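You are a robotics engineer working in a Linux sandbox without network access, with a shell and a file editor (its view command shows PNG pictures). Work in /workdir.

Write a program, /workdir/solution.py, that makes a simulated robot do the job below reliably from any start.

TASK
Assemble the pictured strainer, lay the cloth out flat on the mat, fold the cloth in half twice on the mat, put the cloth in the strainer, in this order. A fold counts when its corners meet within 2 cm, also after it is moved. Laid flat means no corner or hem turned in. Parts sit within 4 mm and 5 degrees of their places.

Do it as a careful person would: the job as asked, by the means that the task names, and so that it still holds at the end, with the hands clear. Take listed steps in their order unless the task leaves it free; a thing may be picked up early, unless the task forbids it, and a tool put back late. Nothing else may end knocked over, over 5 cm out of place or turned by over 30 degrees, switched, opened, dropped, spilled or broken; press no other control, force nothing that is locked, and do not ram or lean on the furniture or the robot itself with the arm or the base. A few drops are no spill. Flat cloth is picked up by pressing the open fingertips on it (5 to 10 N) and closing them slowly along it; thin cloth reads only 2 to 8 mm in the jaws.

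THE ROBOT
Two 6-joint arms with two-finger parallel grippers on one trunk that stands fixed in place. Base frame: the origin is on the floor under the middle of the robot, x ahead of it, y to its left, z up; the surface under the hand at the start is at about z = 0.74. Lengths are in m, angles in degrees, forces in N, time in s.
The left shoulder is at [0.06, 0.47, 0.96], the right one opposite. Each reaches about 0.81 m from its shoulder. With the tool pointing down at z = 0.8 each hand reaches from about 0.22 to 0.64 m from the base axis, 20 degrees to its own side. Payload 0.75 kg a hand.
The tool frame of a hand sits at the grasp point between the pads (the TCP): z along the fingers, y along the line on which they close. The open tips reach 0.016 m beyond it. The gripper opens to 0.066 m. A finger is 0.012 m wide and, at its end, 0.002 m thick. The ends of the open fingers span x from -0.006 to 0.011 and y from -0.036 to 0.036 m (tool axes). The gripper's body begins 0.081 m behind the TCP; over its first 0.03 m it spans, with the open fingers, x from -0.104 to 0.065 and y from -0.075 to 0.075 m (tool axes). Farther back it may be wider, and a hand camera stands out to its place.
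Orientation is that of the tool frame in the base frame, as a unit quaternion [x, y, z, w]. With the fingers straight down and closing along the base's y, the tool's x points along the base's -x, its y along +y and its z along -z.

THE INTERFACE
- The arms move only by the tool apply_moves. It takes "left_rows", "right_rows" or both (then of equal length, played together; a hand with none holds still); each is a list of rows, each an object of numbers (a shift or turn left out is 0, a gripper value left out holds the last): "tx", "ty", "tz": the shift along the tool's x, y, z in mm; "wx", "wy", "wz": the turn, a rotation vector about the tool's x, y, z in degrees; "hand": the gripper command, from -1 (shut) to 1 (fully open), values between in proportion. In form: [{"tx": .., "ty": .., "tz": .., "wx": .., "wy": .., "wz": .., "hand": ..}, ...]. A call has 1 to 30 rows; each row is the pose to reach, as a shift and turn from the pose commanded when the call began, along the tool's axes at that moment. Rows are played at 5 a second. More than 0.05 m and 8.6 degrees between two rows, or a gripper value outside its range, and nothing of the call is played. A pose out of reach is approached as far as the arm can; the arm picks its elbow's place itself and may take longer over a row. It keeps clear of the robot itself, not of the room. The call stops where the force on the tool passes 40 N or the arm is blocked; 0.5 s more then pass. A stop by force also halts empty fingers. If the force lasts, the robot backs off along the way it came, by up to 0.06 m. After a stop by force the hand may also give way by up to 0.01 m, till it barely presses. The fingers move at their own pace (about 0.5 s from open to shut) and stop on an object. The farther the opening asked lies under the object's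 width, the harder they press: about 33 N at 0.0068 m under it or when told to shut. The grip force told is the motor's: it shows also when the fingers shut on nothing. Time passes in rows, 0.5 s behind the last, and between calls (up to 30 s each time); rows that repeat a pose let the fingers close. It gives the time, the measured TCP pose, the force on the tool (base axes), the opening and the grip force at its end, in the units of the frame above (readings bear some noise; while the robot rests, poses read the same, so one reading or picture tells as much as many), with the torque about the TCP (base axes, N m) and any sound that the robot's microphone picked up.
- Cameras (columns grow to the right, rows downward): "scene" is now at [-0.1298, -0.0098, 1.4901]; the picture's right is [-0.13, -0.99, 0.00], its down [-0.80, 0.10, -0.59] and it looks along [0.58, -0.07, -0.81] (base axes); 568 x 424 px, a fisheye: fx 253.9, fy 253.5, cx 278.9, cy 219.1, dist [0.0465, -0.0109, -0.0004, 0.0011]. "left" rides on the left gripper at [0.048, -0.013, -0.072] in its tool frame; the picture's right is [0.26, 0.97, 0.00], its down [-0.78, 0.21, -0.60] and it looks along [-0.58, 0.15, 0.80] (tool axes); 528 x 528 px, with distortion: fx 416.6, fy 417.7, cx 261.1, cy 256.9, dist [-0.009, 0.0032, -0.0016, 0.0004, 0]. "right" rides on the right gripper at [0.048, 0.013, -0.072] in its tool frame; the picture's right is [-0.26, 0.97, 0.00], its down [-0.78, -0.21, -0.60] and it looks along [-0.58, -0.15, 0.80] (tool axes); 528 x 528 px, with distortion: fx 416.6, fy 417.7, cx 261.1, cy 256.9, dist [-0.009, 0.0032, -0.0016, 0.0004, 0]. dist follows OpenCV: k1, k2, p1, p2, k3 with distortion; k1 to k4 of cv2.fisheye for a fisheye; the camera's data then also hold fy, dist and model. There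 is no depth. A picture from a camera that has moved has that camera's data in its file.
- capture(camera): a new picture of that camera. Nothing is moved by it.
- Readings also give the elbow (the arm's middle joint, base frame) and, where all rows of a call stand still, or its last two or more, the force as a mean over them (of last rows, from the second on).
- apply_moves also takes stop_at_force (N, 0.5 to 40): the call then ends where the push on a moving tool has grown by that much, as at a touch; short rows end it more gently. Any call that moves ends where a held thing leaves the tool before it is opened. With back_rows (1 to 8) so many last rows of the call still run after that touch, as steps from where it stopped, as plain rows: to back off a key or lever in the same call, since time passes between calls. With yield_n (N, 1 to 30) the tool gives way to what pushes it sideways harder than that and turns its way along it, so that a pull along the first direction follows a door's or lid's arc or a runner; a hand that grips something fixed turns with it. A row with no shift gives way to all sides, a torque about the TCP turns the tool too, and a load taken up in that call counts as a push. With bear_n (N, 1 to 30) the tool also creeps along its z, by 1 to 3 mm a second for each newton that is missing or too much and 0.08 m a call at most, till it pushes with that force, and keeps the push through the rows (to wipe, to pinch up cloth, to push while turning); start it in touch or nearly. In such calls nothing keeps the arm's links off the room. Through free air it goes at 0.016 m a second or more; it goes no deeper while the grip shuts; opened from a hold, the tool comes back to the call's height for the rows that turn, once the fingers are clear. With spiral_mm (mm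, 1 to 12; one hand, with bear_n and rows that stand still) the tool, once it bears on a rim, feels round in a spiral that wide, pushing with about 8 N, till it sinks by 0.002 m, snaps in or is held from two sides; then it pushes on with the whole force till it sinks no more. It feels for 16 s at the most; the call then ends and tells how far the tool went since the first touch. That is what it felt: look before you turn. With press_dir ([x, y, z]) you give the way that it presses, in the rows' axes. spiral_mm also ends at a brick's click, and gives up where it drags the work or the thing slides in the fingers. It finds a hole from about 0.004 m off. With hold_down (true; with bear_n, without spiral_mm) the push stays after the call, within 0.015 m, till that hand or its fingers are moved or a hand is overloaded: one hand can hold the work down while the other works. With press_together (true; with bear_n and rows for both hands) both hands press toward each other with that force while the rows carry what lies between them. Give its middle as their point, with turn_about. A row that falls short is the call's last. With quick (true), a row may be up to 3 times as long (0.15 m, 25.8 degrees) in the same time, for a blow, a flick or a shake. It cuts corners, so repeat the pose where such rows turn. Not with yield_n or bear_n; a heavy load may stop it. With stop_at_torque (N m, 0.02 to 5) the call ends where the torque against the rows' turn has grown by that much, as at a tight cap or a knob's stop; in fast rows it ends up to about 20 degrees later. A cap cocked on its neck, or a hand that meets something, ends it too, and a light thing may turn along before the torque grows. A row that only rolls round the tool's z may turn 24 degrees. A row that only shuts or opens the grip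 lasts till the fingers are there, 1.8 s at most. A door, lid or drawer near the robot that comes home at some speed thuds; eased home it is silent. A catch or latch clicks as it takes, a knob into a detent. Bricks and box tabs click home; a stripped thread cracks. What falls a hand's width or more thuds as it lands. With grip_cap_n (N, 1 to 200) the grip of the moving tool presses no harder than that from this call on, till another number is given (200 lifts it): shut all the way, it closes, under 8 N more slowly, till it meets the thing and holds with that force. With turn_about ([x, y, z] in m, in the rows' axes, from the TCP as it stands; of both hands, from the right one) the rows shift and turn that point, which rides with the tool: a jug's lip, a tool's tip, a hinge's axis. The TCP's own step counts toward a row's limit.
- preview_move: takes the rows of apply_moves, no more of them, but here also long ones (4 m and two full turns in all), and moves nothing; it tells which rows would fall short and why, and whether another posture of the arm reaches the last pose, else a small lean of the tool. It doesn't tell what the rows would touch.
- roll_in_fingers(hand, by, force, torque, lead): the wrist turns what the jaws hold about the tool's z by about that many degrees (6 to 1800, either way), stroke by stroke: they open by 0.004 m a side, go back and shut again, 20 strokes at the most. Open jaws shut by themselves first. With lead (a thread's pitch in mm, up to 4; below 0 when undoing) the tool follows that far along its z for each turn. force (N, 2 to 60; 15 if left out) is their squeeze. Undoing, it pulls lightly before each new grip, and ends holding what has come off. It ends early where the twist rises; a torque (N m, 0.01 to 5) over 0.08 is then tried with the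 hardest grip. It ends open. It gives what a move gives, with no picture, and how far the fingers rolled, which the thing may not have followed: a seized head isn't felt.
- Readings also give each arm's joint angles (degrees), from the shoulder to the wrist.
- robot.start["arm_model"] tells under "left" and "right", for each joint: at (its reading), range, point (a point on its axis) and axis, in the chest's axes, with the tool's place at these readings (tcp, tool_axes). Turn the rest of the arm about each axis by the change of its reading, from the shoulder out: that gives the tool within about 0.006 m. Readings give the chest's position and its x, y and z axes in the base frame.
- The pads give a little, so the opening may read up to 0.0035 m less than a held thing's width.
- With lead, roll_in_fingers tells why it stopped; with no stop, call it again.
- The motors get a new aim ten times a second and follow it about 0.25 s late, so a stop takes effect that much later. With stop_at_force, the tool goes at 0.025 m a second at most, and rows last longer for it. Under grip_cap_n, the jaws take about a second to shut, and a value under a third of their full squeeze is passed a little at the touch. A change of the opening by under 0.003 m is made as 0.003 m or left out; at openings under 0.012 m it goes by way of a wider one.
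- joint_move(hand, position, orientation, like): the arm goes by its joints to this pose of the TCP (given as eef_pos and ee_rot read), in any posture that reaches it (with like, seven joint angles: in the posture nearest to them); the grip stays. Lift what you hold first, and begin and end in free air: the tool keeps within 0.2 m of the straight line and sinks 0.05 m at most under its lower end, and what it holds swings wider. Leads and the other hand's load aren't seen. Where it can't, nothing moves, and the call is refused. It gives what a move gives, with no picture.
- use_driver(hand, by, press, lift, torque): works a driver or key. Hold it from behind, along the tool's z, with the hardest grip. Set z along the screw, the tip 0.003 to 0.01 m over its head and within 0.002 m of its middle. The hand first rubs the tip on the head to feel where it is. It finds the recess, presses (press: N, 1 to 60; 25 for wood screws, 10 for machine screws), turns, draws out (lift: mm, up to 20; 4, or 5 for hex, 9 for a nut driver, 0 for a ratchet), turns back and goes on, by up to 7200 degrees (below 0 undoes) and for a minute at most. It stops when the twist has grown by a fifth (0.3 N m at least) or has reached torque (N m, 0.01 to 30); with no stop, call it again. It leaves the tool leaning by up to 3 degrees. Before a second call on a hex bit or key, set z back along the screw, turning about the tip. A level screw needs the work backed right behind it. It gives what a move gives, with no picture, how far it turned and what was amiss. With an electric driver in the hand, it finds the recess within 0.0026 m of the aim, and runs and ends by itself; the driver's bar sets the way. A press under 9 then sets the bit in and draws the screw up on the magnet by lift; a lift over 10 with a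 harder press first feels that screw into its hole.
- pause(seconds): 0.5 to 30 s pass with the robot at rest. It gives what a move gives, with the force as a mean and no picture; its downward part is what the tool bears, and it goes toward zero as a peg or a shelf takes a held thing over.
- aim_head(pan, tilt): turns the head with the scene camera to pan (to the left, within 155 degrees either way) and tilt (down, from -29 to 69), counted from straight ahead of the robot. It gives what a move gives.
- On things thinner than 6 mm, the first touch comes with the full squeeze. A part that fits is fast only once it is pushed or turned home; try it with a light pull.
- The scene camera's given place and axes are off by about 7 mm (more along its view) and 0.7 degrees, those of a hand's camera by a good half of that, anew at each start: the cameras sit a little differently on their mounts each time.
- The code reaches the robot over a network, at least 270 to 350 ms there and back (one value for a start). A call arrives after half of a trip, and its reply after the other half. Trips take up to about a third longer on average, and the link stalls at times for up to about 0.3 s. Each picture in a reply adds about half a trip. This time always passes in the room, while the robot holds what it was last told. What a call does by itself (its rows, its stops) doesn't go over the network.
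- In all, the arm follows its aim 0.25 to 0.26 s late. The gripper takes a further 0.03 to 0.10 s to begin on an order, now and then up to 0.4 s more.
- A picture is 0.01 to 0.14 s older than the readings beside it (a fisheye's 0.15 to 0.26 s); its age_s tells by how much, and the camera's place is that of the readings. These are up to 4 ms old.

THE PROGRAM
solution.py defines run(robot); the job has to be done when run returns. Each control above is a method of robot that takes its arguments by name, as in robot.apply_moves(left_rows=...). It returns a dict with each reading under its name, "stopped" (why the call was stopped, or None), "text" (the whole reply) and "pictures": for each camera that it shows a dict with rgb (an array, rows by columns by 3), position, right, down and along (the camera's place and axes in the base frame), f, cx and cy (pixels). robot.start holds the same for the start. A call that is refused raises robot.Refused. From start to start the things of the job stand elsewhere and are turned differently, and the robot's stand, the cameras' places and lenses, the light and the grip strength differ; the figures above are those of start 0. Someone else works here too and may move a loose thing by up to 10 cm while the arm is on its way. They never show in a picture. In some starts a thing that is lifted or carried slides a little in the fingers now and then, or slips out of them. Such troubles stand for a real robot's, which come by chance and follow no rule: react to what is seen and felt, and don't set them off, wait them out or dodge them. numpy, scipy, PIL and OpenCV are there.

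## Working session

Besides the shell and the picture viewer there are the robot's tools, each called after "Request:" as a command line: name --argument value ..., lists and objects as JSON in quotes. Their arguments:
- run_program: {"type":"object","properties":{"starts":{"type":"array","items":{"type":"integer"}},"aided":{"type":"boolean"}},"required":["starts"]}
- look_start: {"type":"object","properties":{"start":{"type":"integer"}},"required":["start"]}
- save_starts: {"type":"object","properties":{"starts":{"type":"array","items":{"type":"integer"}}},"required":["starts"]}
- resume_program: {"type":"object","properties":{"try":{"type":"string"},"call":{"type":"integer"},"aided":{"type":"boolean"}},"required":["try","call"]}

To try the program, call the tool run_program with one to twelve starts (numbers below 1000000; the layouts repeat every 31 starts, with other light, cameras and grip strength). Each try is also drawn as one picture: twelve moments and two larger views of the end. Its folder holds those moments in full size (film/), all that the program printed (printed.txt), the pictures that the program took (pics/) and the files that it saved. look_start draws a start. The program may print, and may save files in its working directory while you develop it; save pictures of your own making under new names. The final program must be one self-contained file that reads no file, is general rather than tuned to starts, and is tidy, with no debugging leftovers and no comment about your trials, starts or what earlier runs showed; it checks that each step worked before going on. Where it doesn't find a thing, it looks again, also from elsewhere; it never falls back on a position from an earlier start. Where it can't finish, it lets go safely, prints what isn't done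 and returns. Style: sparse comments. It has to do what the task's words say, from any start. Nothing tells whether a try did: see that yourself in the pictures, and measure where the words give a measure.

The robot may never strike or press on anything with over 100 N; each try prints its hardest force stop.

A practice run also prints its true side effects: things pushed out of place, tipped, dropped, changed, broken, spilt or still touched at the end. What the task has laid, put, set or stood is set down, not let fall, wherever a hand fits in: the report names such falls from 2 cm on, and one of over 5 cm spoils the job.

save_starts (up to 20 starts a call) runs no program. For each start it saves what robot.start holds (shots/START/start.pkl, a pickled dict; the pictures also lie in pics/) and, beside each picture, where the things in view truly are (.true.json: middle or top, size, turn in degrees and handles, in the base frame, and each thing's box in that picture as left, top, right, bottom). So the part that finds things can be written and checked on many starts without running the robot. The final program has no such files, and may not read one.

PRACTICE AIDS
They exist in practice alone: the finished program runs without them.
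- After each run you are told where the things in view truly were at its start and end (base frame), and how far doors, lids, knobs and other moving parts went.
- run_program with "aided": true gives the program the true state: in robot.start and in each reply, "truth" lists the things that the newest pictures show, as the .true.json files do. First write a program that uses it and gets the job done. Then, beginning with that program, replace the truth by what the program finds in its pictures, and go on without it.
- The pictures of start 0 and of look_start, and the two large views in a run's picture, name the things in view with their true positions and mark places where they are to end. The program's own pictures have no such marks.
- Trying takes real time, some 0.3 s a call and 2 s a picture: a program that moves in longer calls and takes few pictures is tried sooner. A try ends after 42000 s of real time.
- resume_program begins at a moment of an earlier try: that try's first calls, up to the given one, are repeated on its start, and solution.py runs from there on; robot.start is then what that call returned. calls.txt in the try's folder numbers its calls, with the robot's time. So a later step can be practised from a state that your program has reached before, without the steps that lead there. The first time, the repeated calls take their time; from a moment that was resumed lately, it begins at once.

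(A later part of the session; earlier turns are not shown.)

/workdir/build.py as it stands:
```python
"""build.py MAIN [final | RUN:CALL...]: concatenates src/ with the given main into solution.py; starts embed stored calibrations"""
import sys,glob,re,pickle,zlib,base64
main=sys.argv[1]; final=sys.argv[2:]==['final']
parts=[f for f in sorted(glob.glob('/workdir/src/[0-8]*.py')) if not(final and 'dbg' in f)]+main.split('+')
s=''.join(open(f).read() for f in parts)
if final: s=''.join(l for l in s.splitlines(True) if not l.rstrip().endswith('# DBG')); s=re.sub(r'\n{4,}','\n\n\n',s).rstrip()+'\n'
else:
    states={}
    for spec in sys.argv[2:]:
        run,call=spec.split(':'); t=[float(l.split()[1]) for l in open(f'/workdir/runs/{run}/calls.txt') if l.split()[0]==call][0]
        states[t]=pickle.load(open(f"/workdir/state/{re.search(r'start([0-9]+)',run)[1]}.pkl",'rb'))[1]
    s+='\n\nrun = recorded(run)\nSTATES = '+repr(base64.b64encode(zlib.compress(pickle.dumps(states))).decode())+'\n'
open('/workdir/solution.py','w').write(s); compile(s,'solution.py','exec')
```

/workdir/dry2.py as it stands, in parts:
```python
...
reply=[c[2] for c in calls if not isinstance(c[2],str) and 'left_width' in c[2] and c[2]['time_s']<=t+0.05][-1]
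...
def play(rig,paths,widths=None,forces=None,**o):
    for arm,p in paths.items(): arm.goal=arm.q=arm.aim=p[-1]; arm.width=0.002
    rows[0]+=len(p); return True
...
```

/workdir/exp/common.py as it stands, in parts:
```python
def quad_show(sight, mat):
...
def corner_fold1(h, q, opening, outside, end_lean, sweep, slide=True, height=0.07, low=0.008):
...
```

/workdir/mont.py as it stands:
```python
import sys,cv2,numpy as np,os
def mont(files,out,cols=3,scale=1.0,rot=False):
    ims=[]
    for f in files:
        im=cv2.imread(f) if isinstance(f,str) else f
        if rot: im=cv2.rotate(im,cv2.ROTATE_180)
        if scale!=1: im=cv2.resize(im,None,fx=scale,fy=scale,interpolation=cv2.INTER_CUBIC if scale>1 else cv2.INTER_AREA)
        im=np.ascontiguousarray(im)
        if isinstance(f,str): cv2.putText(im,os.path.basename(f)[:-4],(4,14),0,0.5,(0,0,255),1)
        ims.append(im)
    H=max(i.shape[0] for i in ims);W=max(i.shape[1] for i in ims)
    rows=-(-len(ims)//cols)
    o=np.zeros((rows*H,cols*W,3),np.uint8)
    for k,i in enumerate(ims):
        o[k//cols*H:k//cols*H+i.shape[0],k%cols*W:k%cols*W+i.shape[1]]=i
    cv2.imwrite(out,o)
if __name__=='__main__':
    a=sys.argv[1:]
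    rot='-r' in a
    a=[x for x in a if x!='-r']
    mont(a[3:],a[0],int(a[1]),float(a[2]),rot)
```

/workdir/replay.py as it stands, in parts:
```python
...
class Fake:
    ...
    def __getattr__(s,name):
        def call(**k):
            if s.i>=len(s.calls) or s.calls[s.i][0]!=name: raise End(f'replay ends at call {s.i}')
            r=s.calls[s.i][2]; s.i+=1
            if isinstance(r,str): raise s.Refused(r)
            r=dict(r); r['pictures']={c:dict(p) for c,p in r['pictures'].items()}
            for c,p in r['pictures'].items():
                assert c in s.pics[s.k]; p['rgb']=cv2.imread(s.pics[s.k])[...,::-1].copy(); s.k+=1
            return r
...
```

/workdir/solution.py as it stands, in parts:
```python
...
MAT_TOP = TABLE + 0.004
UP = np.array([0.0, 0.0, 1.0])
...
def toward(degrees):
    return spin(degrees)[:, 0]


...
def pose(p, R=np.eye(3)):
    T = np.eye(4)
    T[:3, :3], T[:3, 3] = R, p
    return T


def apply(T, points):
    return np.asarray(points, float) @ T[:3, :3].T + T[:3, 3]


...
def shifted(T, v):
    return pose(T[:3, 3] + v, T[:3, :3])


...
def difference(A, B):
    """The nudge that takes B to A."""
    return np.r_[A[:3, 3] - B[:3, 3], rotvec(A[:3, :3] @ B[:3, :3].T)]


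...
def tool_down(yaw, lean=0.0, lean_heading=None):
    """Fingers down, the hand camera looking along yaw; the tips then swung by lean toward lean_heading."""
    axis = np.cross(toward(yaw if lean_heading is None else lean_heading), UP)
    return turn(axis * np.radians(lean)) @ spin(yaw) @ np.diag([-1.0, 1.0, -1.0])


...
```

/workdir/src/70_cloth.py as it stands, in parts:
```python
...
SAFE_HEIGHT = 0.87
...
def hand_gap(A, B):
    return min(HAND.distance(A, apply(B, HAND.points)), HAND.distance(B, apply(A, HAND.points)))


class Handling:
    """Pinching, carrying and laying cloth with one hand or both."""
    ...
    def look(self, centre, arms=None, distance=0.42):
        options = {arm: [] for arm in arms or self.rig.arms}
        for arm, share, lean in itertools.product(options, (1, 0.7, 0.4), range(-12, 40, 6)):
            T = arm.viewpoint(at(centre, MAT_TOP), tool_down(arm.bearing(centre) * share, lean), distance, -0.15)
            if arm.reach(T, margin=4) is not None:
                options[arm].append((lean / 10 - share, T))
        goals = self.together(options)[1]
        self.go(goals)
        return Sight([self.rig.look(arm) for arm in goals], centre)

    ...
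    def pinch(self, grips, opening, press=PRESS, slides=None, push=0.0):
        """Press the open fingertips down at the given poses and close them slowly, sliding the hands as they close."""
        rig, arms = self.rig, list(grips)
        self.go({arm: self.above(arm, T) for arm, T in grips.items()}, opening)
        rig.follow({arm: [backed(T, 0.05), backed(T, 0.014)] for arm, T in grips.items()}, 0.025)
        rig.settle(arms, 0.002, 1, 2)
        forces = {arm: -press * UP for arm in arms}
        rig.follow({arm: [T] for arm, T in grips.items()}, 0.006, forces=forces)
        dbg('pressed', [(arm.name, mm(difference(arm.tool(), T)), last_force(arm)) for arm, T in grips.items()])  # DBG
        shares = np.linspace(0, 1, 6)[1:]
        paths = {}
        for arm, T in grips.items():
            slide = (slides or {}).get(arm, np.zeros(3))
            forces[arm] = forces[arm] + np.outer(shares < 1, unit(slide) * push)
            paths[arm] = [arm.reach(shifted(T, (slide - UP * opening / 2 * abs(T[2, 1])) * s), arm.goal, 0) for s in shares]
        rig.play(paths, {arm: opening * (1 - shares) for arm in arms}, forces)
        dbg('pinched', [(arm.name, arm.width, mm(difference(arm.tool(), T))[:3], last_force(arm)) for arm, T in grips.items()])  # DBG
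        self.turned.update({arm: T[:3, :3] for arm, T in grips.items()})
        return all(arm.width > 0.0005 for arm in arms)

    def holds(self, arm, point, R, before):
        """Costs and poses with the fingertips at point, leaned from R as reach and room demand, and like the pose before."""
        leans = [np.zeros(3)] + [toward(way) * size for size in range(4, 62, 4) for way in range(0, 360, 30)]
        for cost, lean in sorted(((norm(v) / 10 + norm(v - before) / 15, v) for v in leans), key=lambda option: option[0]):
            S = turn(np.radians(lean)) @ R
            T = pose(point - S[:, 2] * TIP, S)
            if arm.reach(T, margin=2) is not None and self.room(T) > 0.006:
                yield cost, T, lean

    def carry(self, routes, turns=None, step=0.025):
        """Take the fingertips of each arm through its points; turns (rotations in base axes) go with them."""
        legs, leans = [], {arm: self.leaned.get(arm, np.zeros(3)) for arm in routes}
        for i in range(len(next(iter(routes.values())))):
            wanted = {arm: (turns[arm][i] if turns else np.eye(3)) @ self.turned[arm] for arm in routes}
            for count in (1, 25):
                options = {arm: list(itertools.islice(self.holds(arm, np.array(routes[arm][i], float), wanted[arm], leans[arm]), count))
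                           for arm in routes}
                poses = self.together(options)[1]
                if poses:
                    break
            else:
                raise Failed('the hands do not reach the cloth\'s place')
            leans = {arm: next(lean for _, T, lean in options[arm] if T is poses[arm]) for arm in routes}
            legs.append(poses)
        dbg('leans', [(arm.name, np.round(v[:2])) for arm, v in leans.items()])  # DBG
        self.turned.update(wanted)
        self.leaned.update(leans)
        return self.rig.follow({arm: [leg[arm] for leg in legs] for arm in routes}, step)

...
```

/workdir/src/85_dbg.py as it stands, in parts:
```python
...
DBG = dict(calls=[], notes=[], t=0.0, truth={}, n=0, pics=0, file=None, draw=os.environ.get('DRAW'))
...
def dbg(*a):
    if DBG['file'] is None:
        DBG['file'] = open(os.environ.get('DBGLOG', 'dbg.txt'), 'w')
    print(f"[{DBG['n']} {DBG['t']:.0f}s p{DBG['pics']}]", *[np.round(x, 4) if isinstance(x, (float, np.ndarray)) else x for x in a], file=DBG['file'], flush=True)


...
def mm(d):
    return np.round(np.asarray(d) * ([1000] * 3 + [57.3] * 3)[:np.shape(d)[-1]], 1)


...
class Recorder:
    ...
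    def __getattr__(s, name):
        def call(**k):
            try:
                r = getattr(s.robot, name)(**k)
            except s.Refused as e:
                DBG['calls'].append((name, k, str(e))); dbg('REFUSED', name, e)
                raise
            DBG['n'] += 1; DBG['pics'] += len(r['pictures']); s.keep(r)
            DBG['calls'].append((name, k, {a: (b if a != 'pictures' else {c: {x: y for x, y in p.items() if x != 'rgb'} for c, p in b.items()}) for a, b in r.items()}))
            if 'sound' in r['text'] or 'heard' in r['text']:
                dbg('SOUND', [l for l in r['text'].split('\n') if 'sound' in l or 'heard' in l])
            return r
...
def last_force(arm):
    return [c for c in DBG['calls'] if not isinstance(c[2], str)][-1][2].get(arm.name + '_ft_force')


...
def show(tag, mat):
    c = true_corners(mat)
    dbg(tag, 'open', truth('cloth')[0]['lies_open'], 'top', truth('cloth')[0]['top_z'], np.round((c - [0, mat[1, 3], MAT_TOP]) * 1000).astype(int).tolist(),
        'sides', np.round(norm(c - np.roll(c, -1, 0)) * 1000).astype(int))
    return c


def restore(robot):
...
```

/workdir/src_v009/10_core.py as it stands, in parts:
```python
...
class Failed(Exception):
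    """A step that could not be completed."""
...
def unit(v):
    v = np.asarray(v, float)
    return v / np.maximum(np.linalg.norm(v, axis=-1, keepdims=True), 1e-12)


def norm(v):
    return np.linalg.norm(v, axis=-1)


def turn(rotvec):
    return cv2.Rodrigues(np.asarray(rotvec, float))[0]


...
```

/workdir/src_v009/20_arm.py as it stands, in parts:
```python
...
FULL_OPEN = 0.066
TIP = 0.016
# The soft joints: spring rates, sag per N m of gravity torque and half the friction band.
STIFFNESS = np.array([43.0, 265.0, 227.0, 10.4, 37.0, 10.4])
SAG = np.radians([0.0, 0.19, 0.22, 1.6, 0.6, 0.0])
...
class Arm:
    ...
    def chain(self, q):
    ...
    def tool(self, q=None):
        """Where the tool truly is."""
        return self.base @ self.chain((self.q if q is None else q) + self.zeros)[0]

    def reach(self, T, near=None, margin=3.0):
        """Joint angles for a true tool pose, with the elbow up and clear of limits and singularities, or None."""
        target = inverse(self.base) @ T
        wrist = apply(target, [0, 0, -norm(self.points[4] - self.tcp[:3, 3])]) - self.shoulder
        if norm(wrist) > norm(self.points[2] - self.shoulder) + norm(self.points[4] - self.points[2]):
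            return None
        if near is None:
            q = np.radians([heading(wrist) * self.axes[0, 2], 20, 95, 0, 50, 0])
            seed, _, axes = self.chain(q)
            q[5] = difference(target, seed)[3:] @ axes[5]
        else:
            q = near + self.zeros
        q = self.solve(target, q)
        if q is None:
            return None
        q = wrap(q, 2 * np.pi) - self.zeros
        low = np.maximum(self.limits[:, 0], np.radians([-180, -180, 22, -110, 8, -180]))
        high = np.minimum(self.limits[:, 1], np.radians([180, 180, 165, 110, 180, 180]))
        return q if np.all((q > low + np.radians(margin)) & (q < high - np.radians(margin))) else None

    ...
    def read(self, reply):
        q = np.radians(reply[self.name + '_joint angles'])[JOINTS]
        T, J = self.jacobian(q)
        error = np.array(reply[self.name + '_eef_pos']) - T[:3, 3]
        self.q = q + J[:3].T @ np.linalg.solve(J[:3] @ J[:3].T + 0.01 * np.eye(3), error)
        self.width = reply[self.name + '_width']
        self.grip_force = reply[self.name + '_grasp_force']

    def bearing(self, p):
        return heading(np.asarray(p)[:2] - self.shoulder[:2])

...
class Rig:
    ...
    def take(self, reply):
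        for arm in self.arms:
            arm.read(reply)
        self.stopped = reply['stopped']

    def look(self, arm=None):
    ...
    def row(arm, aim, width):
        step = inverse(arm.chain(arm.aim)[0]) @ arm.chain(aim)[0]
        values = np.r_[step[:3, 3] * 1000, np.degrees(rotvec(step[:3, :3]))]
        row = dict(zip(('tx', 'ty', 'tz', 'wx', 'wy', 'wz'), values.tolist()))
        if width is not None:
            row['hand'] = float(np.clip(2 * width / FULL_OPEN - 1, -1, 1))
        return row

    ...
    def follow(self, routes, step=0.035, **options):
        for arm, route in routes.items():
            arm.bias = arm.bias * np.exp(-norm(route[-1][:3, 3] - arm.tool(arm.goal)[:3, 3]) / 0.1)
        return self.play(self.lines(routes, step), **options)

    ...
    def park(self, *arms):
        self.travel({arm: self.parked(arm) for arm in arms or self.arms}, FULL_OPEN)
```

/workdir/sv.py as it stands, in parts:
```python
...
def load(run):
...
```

```bash
cd /workdir && cat > an9.py <<'E'
import pickle,glob,sys,re,numpy as np
from scipy.spatial.transform import Rotation as Ro
for r in sorted(glob.glob('runs/*/log.pkl')):
    if r.split('/')[1][:3] < sys.argv[1]: continue
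    start,calls,notes=pickle.load(open(r,'rb'))
    for i,(n,k,rep) in enumerate(calls):
        if isinstance(rep,str): print(r,i+1,'REFUSED',rep[:150]); continue
        for l in rep['text'].split('\n'):
            if 'reach' in l or 'short' in l:
                a=l.split()[0]
                if a in('left','right'):
                    R=Ro.from_quat(rep[a+'_ee_rot']).as_matrix()
                    print(r.split('/')[1],i+1,[ (x,len(k[x])) for x in k if 'rows' in x],l[:200],rep[a+'_eef_pos'],np.round(R[:,2],2),np.round(R[:,0],2))
                else: print(r,i+1,l[:200])
E
python3 an9.py 007 | head -30; python3 - <<'E'
import pickle,numpy as np
s=pickle.load(open('/workdir/shots/0/start.pkl','rb'))
m=s['arm_model']['left']; print(np.linalg.norm(np.array(m['point'][5])-m['tcp']), np.linalg.norm(np.array(m['point'][4])-m['tcp']))
print([k for k in s])
E
cat dry2.py | head -60
```

```text
009_start11 433 [('right_rows', 6)] right hand out of reach, approached as far as the arm can: row 6 (row 6: the arm would meet the other arm; short by 0.008 m and 1.0 degrees) [0.2824, -0.0415, 1.0357] [-0.06 -0.07 -1.  ] [-0.53 -0.84  0.09]
009_start11 452 [('right_rows', 15)] right hand out of reach, approached as far as the arm can: row 14 (row 14: the arm would meet the other arm; short by 0.004 m and 0.0 degrees) [0.3631, -0.0935, 1.051] [-0.12 -0.1  -0.99] [-0.65 -0.74  0.15]
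009_start4 283 [('right_rows', 12)] right hand out of reach, approached as far as the arm can: row 12 (row 12: the arm would meet the other arm; short by 0.015 m and 7.0 degrees) [0.2836, -0.0446, 1.037] [-0.12 -0.02 -0.99] [-0.67 -0.74  0.1 ]
009_start4 302 [('right_rows', 15)] right hand out of reach, approached as far as the arm can: row 15 (row 15: the arm would meet the other arm; short by 0.023 m and 2.0 degrees) [0.3367, -0.09, 1.0486] [-0.2  -0.06 -0.98] [-0.72 -0.67  0.19]
009_start6 290 [('right_rows', 6)] right hand out of reach, approached as far as the arm can: row 3 (row 3: the arm would meet the other arm; short by 0.003 m and 1.0 degrees) [0.2929, -0.1111, 0.9677] [-0.07 -0.13 -0.99] [-0.29 -0.94  0.15]
009_start6 308 [('right_rows', 13)] right hand out of reach, approached as far as the arm can: row 13 (row 13: the arm would meet the other arm; short by 0.028 m and 3.0 degrees) [0.2882, -0.1414, 1.0613] [-0.14 -0.2  -0.97] [-0.58 -0.77  0.25]
009_start7 261 [('left_rows', 17), ('right_rows', 17)] left hand out of reach, approached as far as the arm can: row 17 (row 17: the arm would meet the other arm; short by 0.004 m and 0.0 degrees) [0.5085, 0.0095, 0.8126] [ 0.14 -0.56 -0.82] [-0.12  0.81 -0.57]
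009_start7 262 [('left_rows', 3), ('right_rows', 3)] left hand out of reach, approached as far as the arm can: row 1 (row 1: the arm would meet the other arm; short by 0.008 m and 0.0 degrees) [0.5097, 0.0085, 0.8101] [ 0.14 -0.56 -0.82] [-0.12  0.81 -0.57]
009_start7 262 [('left_rows', 3), ('right_rows', 3)] right hand out of reach, approached as far as the arm can: row 1 (row 1: the arm would meet the other arm; short by 0.009 m and 0.0 degrees) [0.4948, -0.0513, 0.8191] [ 0.1   0.1  -0.99] [-0.98 -0.15 -0.11]
009_start7 263 [('left_rows', 11), ('right_rows', 11)] left hand out of reach, approached as far as the arm can: row 1 (row 1: the arm would meet the other arm; short by 0.012 m and 2.0 degrees) [0.5091, 0.0106, 0.8071] [ 0.14 -0.55 -0.82] [-0.11  0.82 -0.56]
009_start7 263 [('left_rows', 11), ('right_rows', 11)] right hand out of reach, approached as far as the arm can: row 1 (row 1: the arm would meet the other arm; short by 0.009 m and 1.0 degrees) [0.4947, -0.0513, 0.8189] [ 0.1   0.1  -0.99] [-0.98 -0.15 -0.11]
009_start7 265 [('left_rows', 5), ('right_rows', 5)] left hand out of reach, approached as far as the arm can: row 1 (row 1: the arm would meet the other arm; short by 0.021 m and 1.0 degrees) [0.5089, 0.0133, 0.8057] [ 0.14 -0.53 -0.83] [-0.12  0.83 -0.55]
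009_start7 287 [('left_rows', 17), ('right_rows', 17)] left hand out of reach, approached as far as the arm can: row 17 (row 17: the arm would meet the other arm; short by 0.005 m and 1.0 degrees) [0.5138, 0.01, 0.8183] [ 0.14 -0.56 -0.82] [-0.12  0.81 -0.57]
009_start7 288 [('left_rows', 3), ('right_rows', 3)] left hand out of reach, approached as far as the arm can: row 1 (row 1: the arm would meet the other arm; short by 0.017 m and 0.0 degrees) [0.5141, 0.0097, 0.8189] [ 0.14 -0.56 -0.82] [-0.12  0.81 -0.57]
009_start7 289 [('left_rows', 1), ('right_rows', 1)] left hand out of reach, approached as far as the arm can: row 1 (row 1: the arm would meet the other arm; short by 0.017 m and 1.0 degrees) [0.5149, 0.0094, 0.819] [ 0.14 -0.56 -0.82] [-0.12  0.81 -0.57]
009_start7 289 [('left_rows', 1), ('right_rows', 1)] right hand out of reach, approached as far as the arm can: row 1 (row 1: the arm would meet the other arm; short by 0.01 m and 1.0 degrees) [0.5023, -0.0535, 0.8058] [ 0.1   0.1  -0.99] [-0.98 -0.14 -0.11]
009_start7 290 [('left_rows', 1), ('right_rows', 1)] left hand out of reach, approached as far as the arm can: row 1 (row 1: the arm would meet the other arm; short by 0.017 m and 1.0 degrees) [0.5171, 0.012, 0.817] [ 0.15 -0.56 -0.82] [-0.12  0.81 -0.57]
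009_start7 293 [('left_rows', 5), ('right_rows', 5)] right hand out of reach, approached as far as the arm can: row 1 (row 1: the arm would meet the other arm; short by 0.022 m and 1.0 degrees) [0.5054, -0.0584, 0.7752] [ 0.09  0.09 -0.99] [-0.99 -0.13 -0.1 ]
009_start8 311 [('left_rows', 1), ('right_rows', 1)] left hand out of reach, approached as far as the arm can: row 1 (row 1: the arm would meet the other arm; short by 0.009 m and 1.0 degrees) [0.4185, 0.2081, 0.7667] [-0.04 -0.   -1.  ] [-0.  1. -0.]
009_start8 312 [('left_rows', 1), ('right_rows', 1)] left hand out of reach, approached as far as the arm can: row 1 (row 1: the arm would meet the other arm; short by 0.008 m and 1.0 degrees) [0.4184, 0.2074, 0.7665] [-0.04 -0.01 -1.  ] [-0.01  1.   -0.01]
009_start8 312 [('left_rows', 1), ('right_rows', 1)] right hand out of reach, approached as far as the arm can: row 1 (row 1: the arm would meet the other arm; short by 0.007 m and 1.0 degrees) [0.4151, 0.0482, 0.7865] [ 0.09  0.18 -0.98] [-0.07 -0.98 -0.18]
009_start8 343 [('left_rows', 6), ('right_rows', 6)] right hand out of reach, approached as far as the arm can: row 3 (row 3: the arm would meet the other arm; short by 0.022 m and 5.0 degrees) [0.395, 0.0952, 0.7874] [-0.07  0.48 -0.87] [ 0.32 -0.82 -0.47]
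009_start8 353 [('left_rows', 21), ('right_rows', 21)] right hand out of reach, approached as far as the arm can: row 1 (row 1: joint 2 at its end (1 is at the shoulder); short by 0.011 m and 0.0 degrees) [0.5813, -0.161, 0.8609] [-0.1   0.27 -0.96] [ 0.02 -0.96 -0.27]
009_start8 357 [('left_rows', 6)] left hand out of reach, approached as far as the arm can: row 2 (row 2: the arm is stretched; short by 0.017 m and 2.0 degrees) [0.4933, 0.1405, 1.1135] [ 0.17 -0.18 -0.97] [-0.13  0.97 -0.2 ]
009_start8 359 [('right_rows', 6)] right hand out of reach, approached as far as the arm can: row 1 (row 1: the arm is stretched; short by 0.035 m and 7.0 degrees) [0.5789, -0.2204, 0.9633] [-0.09  0.26 -0.96] [-0.02 -0.97 -0.26]
009_start8 361 [('left_rows', 15), ('right_rows', 15)] left hand out of reach, approached as far as the arm can: row 1 (row 1: the arm is stretched; short by 0.044 m and 4.0 degrees) [0.4956, 0.1382, 1.1035] [ 0.16 -0.17 -0.97] [-0.13  0.97 -0.19]
009_start8 361 [('left_rows', 15), ('right_rows', 15)] right hand out of reach, approached as far as the arm can: row 1 (row 1: the arm is stretched; short by 0.039 m and 3.0 degrees) [0.5791, -0.2204, 0.9638] [-0.09  0.26 -0.96] [-0.02 -0.97 -0.26]
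009_start8 363 [('left_rows', 18), ('right_rows', 18)] left hand out of reach, approached as far as the arm can: row 1 (row 1: the arm is stretched; short by 0.03 m and 3.0 degrees) [0.4937, 0.1379, 1.1107] [ 0.17 -0.18 -0.97] [-0.13  0.97 -0.2 ]
009_start8 363 [('left_rows', 18), ('right_rows', 18)] right hand out of reach, approached as far as the arm can: row 1 (row 1: the arm is stretched; short by 0.011 m and 1.0 degrees) [0.573, -0.2016, 0.9634] [-0.09  0.25 -0.96] [-0.05 -0.97 -0.25]
009_start8 369 [('left_rows', 5), ('right_rows', 5)] right hand out of reach, approached as far as the arm can: row 2 (row 2: the arm is stretched; short by 0.008 m and 1.0 degrees) [0.5681, -0.1947, 0.9185] [-0.13  0.17 -0.98] [-0.04 -0.99 -0.16]
0.19974508754910594 0.2105952990928335
['stopped', 'text', 'time_s', 'left_eef_pos', 'left_ee_rot', 'left_ft_force', 'left_moment', 'left_width', 'left_grasp_force', 'left_joint angles', 'left_elbow', 'right_eef_pos', 'right_ee_rot', 'right_ft_force', 'right_moment', 'right_width', 'right_grasp_force', 'right_joint angles', 'right_elbow', 'chest position', 'chest axes', 'head pan, tilt', 'pictures', 'arm_model']
"""dry2.py RUN:CALL SIGHT: runs solution.py kinematically from a stored calibration, every look giving that logged sight"""
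import sys,os,pickle,numpy as np,replay,sv
m=sv.m; run,call=sys.argv[1].split(':'); mat,get,S=sv.load(run); ks=[int(a) for a in sys.argv[2:]]
start,calls,notes=pickle.load(open(f'runs/{run}/log.pkl','rb'))
t=[float(l.split()[1]) for l in open(f'runs/{run}/calls.txt') if l.split()[0]==call][0]
reply=[c[2] for c in calls if not isinstance(c[2],str) and 'left_width' in c[2] and c[2]['time_s']<=t+0.05][-1]
class Robot:
    class Refused(Exception): pass
    start=dict(time_s=t)
    def pause(s,**k): return reply
rows=[0]
def play(rig,paths,widths=None,forces=None,**o):
    for arm,p in paths.items(): arm.goal=arm.q=arm.aim=p[-1]; arm.width=0.002
    rows[0]+=len(p); return True
def sync(rig,arm,q): arm.goal=arm.q=arm.aim=q; arm.lost=False
first=[True]; rest=m.Rig.rest
def rest2(rig,s):
    if first.pop() if first else False: rest(rig,s)
m.Rig.play=play; m.Rig.sync=sync; m.Rig.rest=rest2; m.Rig.settle=lambda *a:True; m.Rig.look=lambda rig,arm=None:None; m.last_force=lambda a:0
Sight=m.Sight
def fake(views,centre,*a,**k):
    i=ks.pop(0) if len(ks)>1 else ks[0]; return Sight([get(j) for j in S[i][1]],centre,*a,**k)
m.Sight=fake; m.run(Robot()); print('rows',rows)Exception ignored on flushing sys.stdout:
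BrokenPipeError: [Errno 32] Broken pipe
```

```bash
cd /workdir && python3 - <<'E'
import re
s=open('src/20_arm.py').read()
s=s.replace("""        self.stopped = reply['stopped']
""","""        self.stopped = reply['stopped'] or next((line for line in reply['text'].splitlines() if 'out of reach' in line), None)
""")
s=s.replace("""        wrist = apply(target, [0, 0, -norm(self.points[4] - self.tcp[:3, 3])]) - self.shoulder
        if norm(wrist) >""","""        wrist = apply(target, [0, 0, -norm(self.points[4] - self.tcp[:3, 3])])
        if wrist[0] < TRUNK_FRONT and abs(wrist[1]) < 0.25:
            return None
        wrist = wrist - self.shoulder
        if norm(wrist) >""")
s=s.replace("TIP = 0.016\n","TIP = 0.016\nTRUNK_FRONT = 0.18\n")
open('src/20_arm.py','w').write(s)
s=open('src/70_cloth.py').read()
s=s.replace("""        forces = {arm: -press * UP for arm in arms}
        rig.follow({arm: [T] for arm, T in grips.items()}, 0.006, forces=forces)
""","""        rig.follow({arm: [shifted(T, -UP * 0.001)] for arm, T in grips.items()}, 0.006)
        dbg('touched', [(arm.name, mm(difference(arm.tool(), T)), last_force(arm)) for arm, T in grips.items()])  # DBG
        forces = {arm: -press * UP for arm in arms}
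        rig.play({arm: [arm.goal] * 2 for arm in arms}, None, {arm: np.outer([0.5, 1], forces[arm]) for arm in arms})
""")
s=s.replace("if arm.reach(T, margin=4) is not None:\n                options","if T[2, 3] > SAFE_HEIGHT + 0.05 and arm.reach(T, margin=4) is not None:\n                options")
open('src/70_cloth.py','w').write(s)
E
cat > exp/r3.py <<'E'


def run(robot):
    rig, mat, sieve = restore(robot)
    h = Handling(rig, mat, sieve); L, R = rig.arms
    sight = h.look(np.array([0.42, mat[1, 3], MAT_TOP]))
    show('flat', mat)
    q, pairs = corner_fold1(h, quad_show(sight, mat), 0.03, {L: 0.003, R: 0.003}, {L: 0, R: 0}, {L: (0.03, 0.015), R: (0.035, 0.006)})
    rig.park()
    rng = np.random.default_rng(int(mat[1, 3] * 1000) + 500)
    out = []
    while len(out) < 120:
        p = np.array([rng.uniform(0.3, 0.42), rng.uniform(-0.1, 0.1), 0.8])
        d = toward(rng.uniform(0, 360)) * rng.uniform(0.04, 0.08)
        poses = {arm: pose(p + arm.side * d, tool_down(rng.choice([0, 90, 180, -90]) + rng.uniform(-20, 20), rng.uniform(0, 40), arm.bearing(p) + rng.uniform(-50, 50))) for arm in rig.arms}
        qs = {arm: arm.reach(T) for arm, T in poses.items()}
        if any(q is None for q in qs.values()):
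            continue
        gap = hand_gap(*poses.values())
        if not -0.012 < gap < 0.045:
            continue
        rows = {}
        for arm in rig.arms:
            ups = [arm.goal + (qs[arm] - arm.goal) * t for t in (0.25, 0.5, 0.75, 0.9, 1)]
            rows[arm.name + '_rows'] = [rig.row(arm, u, 0.02) for u in ups]
        try:
            r = robot.preview_move(**rows)
            text = r['text']
        except robot.Refused as e:
            text = 'REFUSED ' + str(e)
        out.append((gap, [arm.chain(qs[arm])[0] for arm in rig.arms], list(qs.values()), text))
    pickle.dump(out, open('previews.pkl', 'wb'))
E
sed -i 's/DBG\[.pics.\] += len(r\[.pictures.\])/DBG["pics"] += len(r.get("pictures", {}))/' src/85_dbg.py
python3 build.py exp/common.py+exp/r3.py 009_start6:277 009_start4:270 && grep -n 'get("pictures"' solution.py | head -2; sed -i 's/    def pause(s,\*\*k): return reply/    def pause(s,**k): return reply\n    def preview_move(s,**k): return dict(text="",pictures={})/' dry2.py; python3 - <<'E'
import sv
for r in ('009_start6','009_start4'):
    mat,get,S=sv.load(r); print(r,[(i,s[0],s[1]) for i,s in enumerate(S)][:8])
E
```

```text
1517:            DBG['n'] += 1; DBG["pics"] += len(r.get("pictures", {})); s.keep(r)
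009_start6 [(0, 50, [49, 50]), (1, 54, [54]), (2, 58, [57, 58]), (3, 63, [62, 63]), (4, 67, [66, 67]), (5, 71, [70, 71])]
009_start4 [(0, 49, [48, 49]), (1, 53, [53]), (2, 57, [56, 57]), (3, 62, [61, 62]), (4, 66, [65, 66]), (5, 70, [69, 70])]
```

```bash
cd /workdir && sed -i "s/r\['pictures'\].items()/r.get('pictures', {}).items()/; s/b.items()}) for a, b in r.items()/b.items()}) for a, b in r.items()/" src/85_dbg.py && python3 build.py exp/common.py+exp/r3.py 009_start6:277 009_start4:270 && python3 dry2.py 009_start6:277 3 2>&1 | tail -3; tail -5 /tmp/dbg.txt | cut -c1-200; python3 dry2.py 009_start4:270 3 2>&1 | tail -3; rm -f previews.pkl
```

```text
rows [132]
[1 503s p0] carried open 0.96 [([261.2, -12.0, -6.0], 1), ([271.1, -8.9, 2.0], 1)] [[286, 172, 7], [547, 160, 1], [550, -110, 1], [279, -101, -1]]
[1 503s p0] opened open 0.96 [([261.2, -12.0, -6.0], 1), ([271.1, -8.9, 2.0], 1)] [[286, 172, 7], [547, 160, 1], [550, -110, 1], [279, -101, -1]]
[1 503s p0] folded once open 0.96 [([261.2, -12.0, -6.0], 1), ([271.1, -8.9, 2.0], 1)] [[286, 172, 7], [547, 160, 1], [550, -110, 1], [279, -101, -1]]
[1 503s p0] quad [[284, 163], [278, -101], [556, -115], [549, 162]] [264 279 277 265] area 0.988
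[121 503s p0] cpu 1.2428
  File "/workdir/solution.py", line 468, in lines
    raise Failed(f'the {arm.name} arm does not reach its way')
sol.Failed: the right arm does not reach its way
```

```bash
cd /workdir && python3 dry2.py 009_start4:270 3 2>&1 | tail -12;  cat /tmp/dbg.txt | cut -c1-200 | head -12
```

```text
               ~~~~~~~~~~~~^^^^^^^^^^^^^^^^^^^^^^^^^^^^^^^^^^^^^^^^^^^^^^^^^^^^^^^^^^^^^^^^^^^^^^^^^^^^^^^^^^^^^^^^^^^^^^^^^^^^^^^^^^^
  File "/workdir/solution.py", line 1667, in corner_fold1
    rig.follow({arm: [shifted(arm.tool(arm.goal), n * sweep[arm][0] / 2 + UP * sweep[arm][1] / 2), shifted(arm.tool(arm.goal), n * sweep[arm][0] + UP * sweep[arm][1]),
    ~~~~~~~~~~^^^^^^^^^^^^^^^^^^^^^^^^^^^^^^^^^^^^^^^^^^^^^^^^^^^^^^^^^^^^^^^^^^^^^^^^^^^^^^^^^^^^^^^^^^^^^^^^^^^^^^^^^^^^^^^^^^^^^^^^^^^^^^^^^^^^^^^^^^^^^^^^^^^^^^^^^
                      shifted(arm.tool(arm.goal), n * sweep[arm][0] + UP * 0.05), h.above(arm, shifted(arm.tool(arm.goal), n * sweep[arm][0]))] for arm in a}, 0.015)
                      ^^^^^^^^^^^^^^^^^^^^^^^^^^^^^^^^^^^^^^^^^^^^^^^^^^^^^^^^^^^^^^^^^^^^^^^^^^^^^^^^^^^^^^^^^^^^^^^^^^^^^^^^^^^^^^^^^^^^^^^^^^^^^^^^^^^^^^^^^^^^^^^
  File "/workdir/solution.py", line 475, in follow
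    return self.play(self.lines(routes, step), **options)
                     ~~~~~~~~~~^^^^^^^^^^^^^^
  File "/workdir/solution.py", line 468, in lines
    raise Failed(f'the {arm.name} arm does not reach its way')
sol.Failed: the right arm does not reach its way
[1 477s p0] restored 4
[1 477s p0] flat open 0.94 top 0.758 [[549, 130, 3], [283, 100, 4], [298, -172, 5], [557, -144, 6]] sides [268 273 260 274]
[1 477s p0] quad [[285, 97], [297, -160], [563, -144], [555, 131]] [258 266 275 272] area 0.987
[1 477s p0] touched [('left', array([-0.,  0., -1., -0.,  0., -0.]), 0), ('right', array([-0., -0., -1., -0., -0., -0.]), 0)]
[1 477s p0] pressed [('left', array([-0.,  0., -1., -0.,  0., -0.]), 0), ('right', array([-0., -0., -1., -0., -0., -0.]), 0)]
[1 477s p0] pinched [('left', 0.002, array([-14.9,  -1.4,   0. ]), 0), ('right', 0.002, array([-14.9,  -1.4,   0. ]), 0)]
[1 477s p0] pinched open 0.94 [([266.2, 30.2, -1.0], 3), ([258.2, 28.2, 1.0], 6)] [[549, 130, 3], [283, 100, 4], [298, -172, 5], [557, -144, 6]]
[1 477s p0] leans [('left', array([0., 0.])), ('right', array([-24., -42.]))]
[1 477s p0] end [('left', 0.002, array([-0.,  0.,  0.]), array([ 0.,  0., -1.])), ('right', 0.002, array([-0.,  0.,  0.]), array([ 0.6387, -0.1091, -0.7617]))]
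[1 477s p0] carried open 0.94 [([266.2, 30.2, -1.0], 3), ([258.2, 28.2, 1.0], 6)] [[549, 130, 3], [283, 100, 4], [298, -172, 5], [557, -144, 6]]
[1 477s p0] opened open 0.94 [([266.2, 30.2, -1.0], 3), ([258.2, 28.2, 1.0], 6)] [[549, 130, 3], [283, 100, 4], [298, -172, 5], [557, -144, 6]]
[1 477s p0] Traceback (most recent call last):
```

```bash
cd /workdir && python3 - <<'E'
s=open('src/70_cloth.py').read()
s=s.replace("""        self.turned.update({arm: T[:3, :3] for arm, T in grips.items()})
""","""        for arm, T in grips.items():
            self.leaned[arm] = unit(np.cross(T[:3, 2], UP)) * np.degrees(np.arccos(min(1, -T[2, 2])))
            self.turned[arm] = turn(-np.radians(self.leaned[arm])) @ T[:3, :3]
""")
s=s.replace("norm(v) / 10 + norm(v - before) / 15, v)","norm(v) / 10 + (norm(v - before) / 12) ** 2, v)")
open('src/70_cloth.py','w').write(s)
E
python3 build.py exp/common.py+exp/r3.py 009_start6:277 009_start4:270 && python3 dry2.py 009_start6:277 3 2>&1 | tail -3; grep -E "leans|end" /tmp/dbg.txt | cut -c1-250; python3 dry2.py 009_start4:270 3 2>&1 | tail -3;  grep -E "leans|end" /tmp/dbg.txt | cut -c1-250; rm -f previews.pkl
```

```text
rows [132]
[1 503s p0] leans [('left', array([-8.,  0.])), ('right', array([0., 0.]))]
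[1 503s p0] end [('left', 0.002, array([-0.,  0., -0.]), array([-0.    , -0.1392, -0.9903])), ('right', 0.002, array([-0., -0., -0.]), array([ 0.,  0., -1.]))]
  File "/workdir/solution.py", line 1417, in carry
    raise Failed('the hands do not reach the cloth\'s place')
sol.Failed: the hands do not reach the cloth's place
```

```bash
cd /workdir && python3 - <<'E'
s=open('src/70_cloth.py').read()
s=s.replace("""            else:
                raise Failed('the hands do not""","""            else:
                dbg('no hold', i, [(arm.name, routes[arm][i], wanted[arm][:, 0], leans[arm], len(options[arm])) for arm in routes])  # DBG
                raise Failed('the hands do not""")
open('src/70_cloth.py','w').write(s)
E
python3 build.py exp/common.py+exp/r3.py 009_start6:277 009_start4:270;  python3 dry2.py 009_start4:270 3 2>&1 | tail -1;  grep -E "no hold" /tmp/dbg.txt | cut -c1-450
```

```text
sol.Failed: the hands do not reach the cloth's place
[1 477s p0] no hold 8 [('left', array([0.3116, 0.1426, 0.752 ]), array([-0.093 ,  0.9957,  0.    ]), array([0., 0., 0.]), 25), ('right', array([ 0.3241, -0.1097,  0.752 ]), array([ 0.093 , -0.9957, -0.    ]), array([8., 0., 0.]), 25)]
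```

```bash
cd /workdir && sed -i 's/for count in (1, 25):/for count in (1, 25, 80):/' src/70_cloth.py && python3 build.py exp/common.py+exp/r3.py 009_start6:277 009_start4:270;  python3 dry2.py 009_start4:270 3 2>&1 | tail -1;  grep -E "no hold|leans|end|cpu" /tmp/dbg.txt | cut -c1-250; rm -f previews.pkl
```

```text
rows [134]
[1 477s p0] leans [('left', array([-10.,   6.])), ('right', array([-3., -2.]))]
[1 477s p0] end [('left', 0.002, array([0., 0., 0.]), array([-0.104 , -0.1801, -0.9781])), ('right', 0.002, array([ 0., -0.,  0.]), array([ 0.0349, -0.0604, -0.9976]))]
[121 477s p0] cpu 2.2461
```

Request:
resume_program --try "009_start6" --call 277 --aided true

```text
start 6: the program ran to its end; ended at 599 s after 147 calls; force stops 0; side effects: none; picture: runs/015_start6/film.png
truly, at the start (base frame, m): bearer rail middle [0.553, -0.373, 0.757], turned -87.0 degrees; bearer rail middle [0.603, -0.385, 0.757], turned -89.0 degrees; bearer rail middle [0.682, -0.332, 0.757], turned -92.0 degrees; strainer middle [0.375, 0.323, 0.758], turned 84.0 degrees; cloth middle [0.613, 0.262, 0.758], its own corners [[0.685, 0.328, 0.741], [0.648, 0.24, 0.741], [0.573, 0.196, 0.749], [0.603, 0.341, 0.757]], 23% lying open; mat top [0.453, -0.05, 0.744], turned 90.0 degrees; strain sieve top [0.375, 0.323, 0.751], turned 84.0 degrees; stoneware dish middle [0.398, -0.375, 0.765], turned -90.0 degrees
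truly, at the end (base frame, m): bearer rail middle [0.324, -0.374, 0.791], turned -90.0 degrees; bearer rail middle [0.399, -0.376, 0.791], turned -90.0 degrees; bearer rail middle [0.474, -0.375, 0.791], turned -90.0 degrees; strainer middle [0.398, -0.376, 0.809], turned 90.0 degrees; cloth middle [0.369, -0.047, 0.75], its own corners [[0.297, 0.125, 0.745], [0.519, -0.032, 0.745], [0.29, -0.154, 0.763], [0.274, -0.152, 0.745]], 60% lying open; mat top [0.453, -0.05, 0.744], turned 90.0 degrees; strain sieve top [0.398, -0.376, 0.802], turned -90.0 degrees; stoneware dish middle [0.398, -0.375, 0.765], turned -90.0 degrees
```

Request:
resume_program --try "009_start4" --call 270 --aided true

```text
start 4: the program ran to its end; ended at 565 s after 148 calls; force stops 0; side effects: none; picture: runs/016_start4/film.png
truly, at the start (base frame, m): bearer rail middle [0.549, -0.298, 0.757], turned -89.0 degrees; bearer rail middle [0.6, -0.284, 0.757], turned -87.0 degrees; bearer rail middle [0.706, -0.346, 0.757], turned -76.0 degrees; strainer middle [0.381, 0.453, 0.758], turned 7.0 degrees; cloth middle [0.604, 0.359, 0.758], its own corners [[0.682, 0.435, 0.741], [0.678, 0.334, 0.741], [0.567, 0.3, 0.741], [0.618, 0.408, 0.765]], 28% lying open; mat top [0.453, 0.05, 0.744], turned 90.0 degrees; strain sieve top [0.381, 0.453, 0.751], turned 7.0 degrees; stoneware dish middle [0.398, -0.275, 0.765], turned -90.0 degrees; leaflet middle [0.728, 0.028, 0.873], turned -90.0 degrees
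truly, at the end (base frame, m): bearer rail middle [0.323, -0.278, 0.791], turned -90.0 degrees; bearer rail middle [0.397, -0.276, 0.791], turned -90.0 degrees; bearer rail middle [0.472, -0.276, 0.791], turned -90.0 degrees; strainer middle [0.397, -0.277, 0.809], turned -90.0 degrees; cloth middle [0.387, 0.042, 0.75], its own corners [[0.306, 0.151, 0.758], [0.282, 0.153, 0.748], [0.303, -0.123, 0.747], [0.516, 0.014, 0.754]], 63% lying open; mat top [0.453, 0.05, 0.744], turned 90.0 degrees; strain sieve top [0.397, -0.277, 0.802], turned -90.0 degrees; stoneware dish middle [0.398, -0.276, 0.765], turned -90.0 degrees
```

```bash
cd /workdir && for r in 015_start6 016_start4; do cut -c1-260 runs/$r/dbg.txt; done; python3 pv.py 4 0.62 015_start6:3,4,5,6,7,8,9,10 016_start4:3,4,5,6,7,8,9,10; python3 - <<'E'
import pickle
o=pickle.load(open('/workdir/runs/015_start6/previews.pkl','rb'))
for x in o[:4]: print(round(x[0],3),x[3][:600]); print('--')
E
```

```text
[1 505s p0] restored 6
[6 511s p2] flat open 0.96 top 0.76 [[286, 172, 7], [547, 160, 1], [550, -110, 1], [279, -101, -1]] sides [261 270 271 273]
[6 511s p2] quad [[284, 162], [278, -102], [557, -115], [549, 162]] [264 279 277 265] area 0.995
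[11 524s p2] touched [('left', array([1.2, 0.2, 2.2, 0.1, 0.1, 0. ]), [-5.5, 4.0, 3.5]), ('right', array([ 0.5, -1.9,  0.7, -0.2,  0.3, -0. ]), [-3.3, -1.0, 4.7])]
[12 525s p2] pressed [('left', array([ 2.9, -0.9,  2.1, -0.1, -0.6, -0. ]), [1.4, -1.0, 11.3]), ('right', array([ 1.3, -1.2,  0.7, -0. , -0. , -0. ]), [-0.6, -0.8, 10.1])]
[13 527s p2] pinched [('left', 0.0, array([-10.5,   3.2,   2.4]), [5.8, -3.5, 6.1]), ('right', 0.003, array([-10.4,  -2.9,   0.7]), [5.4, 2.7, 4.5])]
[15 527s p4] pinched open 0.93 [([264.1, -7.9, -7.0], 1), ([246.0, 1.8, -2.0], 1)] [[285, 168, 8], [549, 160, 1], [535, -104, 1], [289, -106, 3]]
[15 527s p4] leans [('left', array([-4.,  0.])), ('right', array([0., 0.]))]
[16 534s p4] end [('left', 0.0, array([-0.2, -0.8,  1. ]), array([ 0.    , -0.0707, -0.9975])), ('right', 0.0019, array([ 0.5, -0.3,  0.9]), array([-0.0004,  0.0031, -1.    ]))]
[18 534s p6] carried open 0.6 [([224.8, -152.4, 0.0], 1), ([21.9, 9.3, 7.0], 8)] [[301, 172, 1], [526, 20, 1], [306, -97, 8], [284, -106, 1]]
[21 536s p8] opened open 0.6 [([225.8, -152.4, 0.0], 1), ([30.9, 9.4, 7.0], 8)] [[301, 172, 1], [527, 20, 1], [315, -97, 8], [284, -106, 1]]
[26 548s p10] folded once open 0.6 [([223.8, -154.4, 0.0], 1), ([16.0, -1.8, 18.0], 19)] [[302, 173, 1], [526, 19, 1], [298, -106, 19], [282, -104, 1]]
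[26 548s p10] quad [[294, 182], [280, -103], [515, -112], [513, 76]] [286 235 188 243] area 0.621
[147 553s p10] cpu 2.3256
[1 479s p0] restored 4
[6 485s p2] flat open 0.94 top 0.758 [[549, 130, 3], [283, 100, 4], [298, -172, 5], [557, -144, 6]] sides [268 273 260 274]
[6 485s p2] quad [[285, 98], [297, -160], [561, -143], [556, 131]] [258 264 274 273] area 0.98
[12 498s p2] touched [('left', array([ 1.3,  0.9,  1.4,  0. , -0.1, -0.2]), [-3.3, 1.5, 3.9]), ('right', array([ 1.4, -1.4,  2.8, -0.3, -0.1, -0.2]), [-3.4, -1.9, 3.0])]
[13 500s p2] pressed [('left', array([ 1.7,  0.8,  1. , -0. , -0.2, -0.2]), [2.3, -1.2, 12.3]), ('right', array([ 1.3, -0.9,  2.4, -1.2, -0.9,  0.5]), [-2.8, -1.2, 8.4])]
[14 502s p2] pinched [('left', 0.0017, array([-11.5,   1.7,   1.1]), [5.1, -3.2, 4.1]), ('right', 0.001, array([-10.1,  -6.8,   2.2]), [5.7, 3.6, 6.8])]
[16 502s p4] pinched open 0.92 [([248.2, 28.3, -3.0], 2), ([243.2, 35.3, -2.0], 3)] [[532, 133, 2], [284, 105, 5], [294, -170, 5], [538, -135, 3]]
[16 502s p4] leans [('left', array([-10.,   6.])), ('right', array([-3., -2.]))]
[17 508s p4] end [('left', 0.0015, array([0.1, 1.5, 0.6]), array([-0.0981, -0.1731, -0.98  ])), ('right', 0.0004, array([0.5, 0.6, 0.9]), array([ 0.0362, -0.0585, -0.9976]))]
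[19 508s p6] carried open 0.62 [([29.0, 6.8, 2.0], 7), ([213.9, 135.5, 7.0], 10)] [[309, 111, 7], [280, 104, 5], [298, -172, 3], [512, -36, 10]]
[22 510s p8] opened open 0.63 [([24.0, -2.2, 10.0], 14), ([213.9, 135.5, 7.0], 10)] [[303, 102, 14], [279, 104, 4], [298, -172, 3], [512, -36, 10]]
[27 522s p10] folded once open 0.63 [([24.0, -2.2, 10.0], 14), ([213.9, 135.5, 7.0], 10)] [[303, 102, 14], [279, 104, 4], [298, -172, 3], [512, -36, 10]]
[27 522s p10] quad [[281, 102], [296, -175], [510, -116], [508, 128]] [278 221 244 228] area 0.652
[148 527s p10] cpu 2.8127
0.005 every row is in reach
--
0.0 every row is in reach
--
0.0 left hand would fall short: row 4, 5 (row 4: the arm would meet the other arm; short by 0.015 m and 2.0 degrees; another posture of the arm reaches the last pose)
right hand would fall short: row 5 (row 5: the arm would meet the other arm; short by 0.089 m and 330.0 degrees; another posture of the arm reaches the last pose)
--
0.022 right hand would fall short: row 3, 4, 5 (row 3: joint 6 at its end (1 is at the shoulder); short by 0.025 m and 39.0 degrees; another posture of the arm reaches the last pose)
--
```

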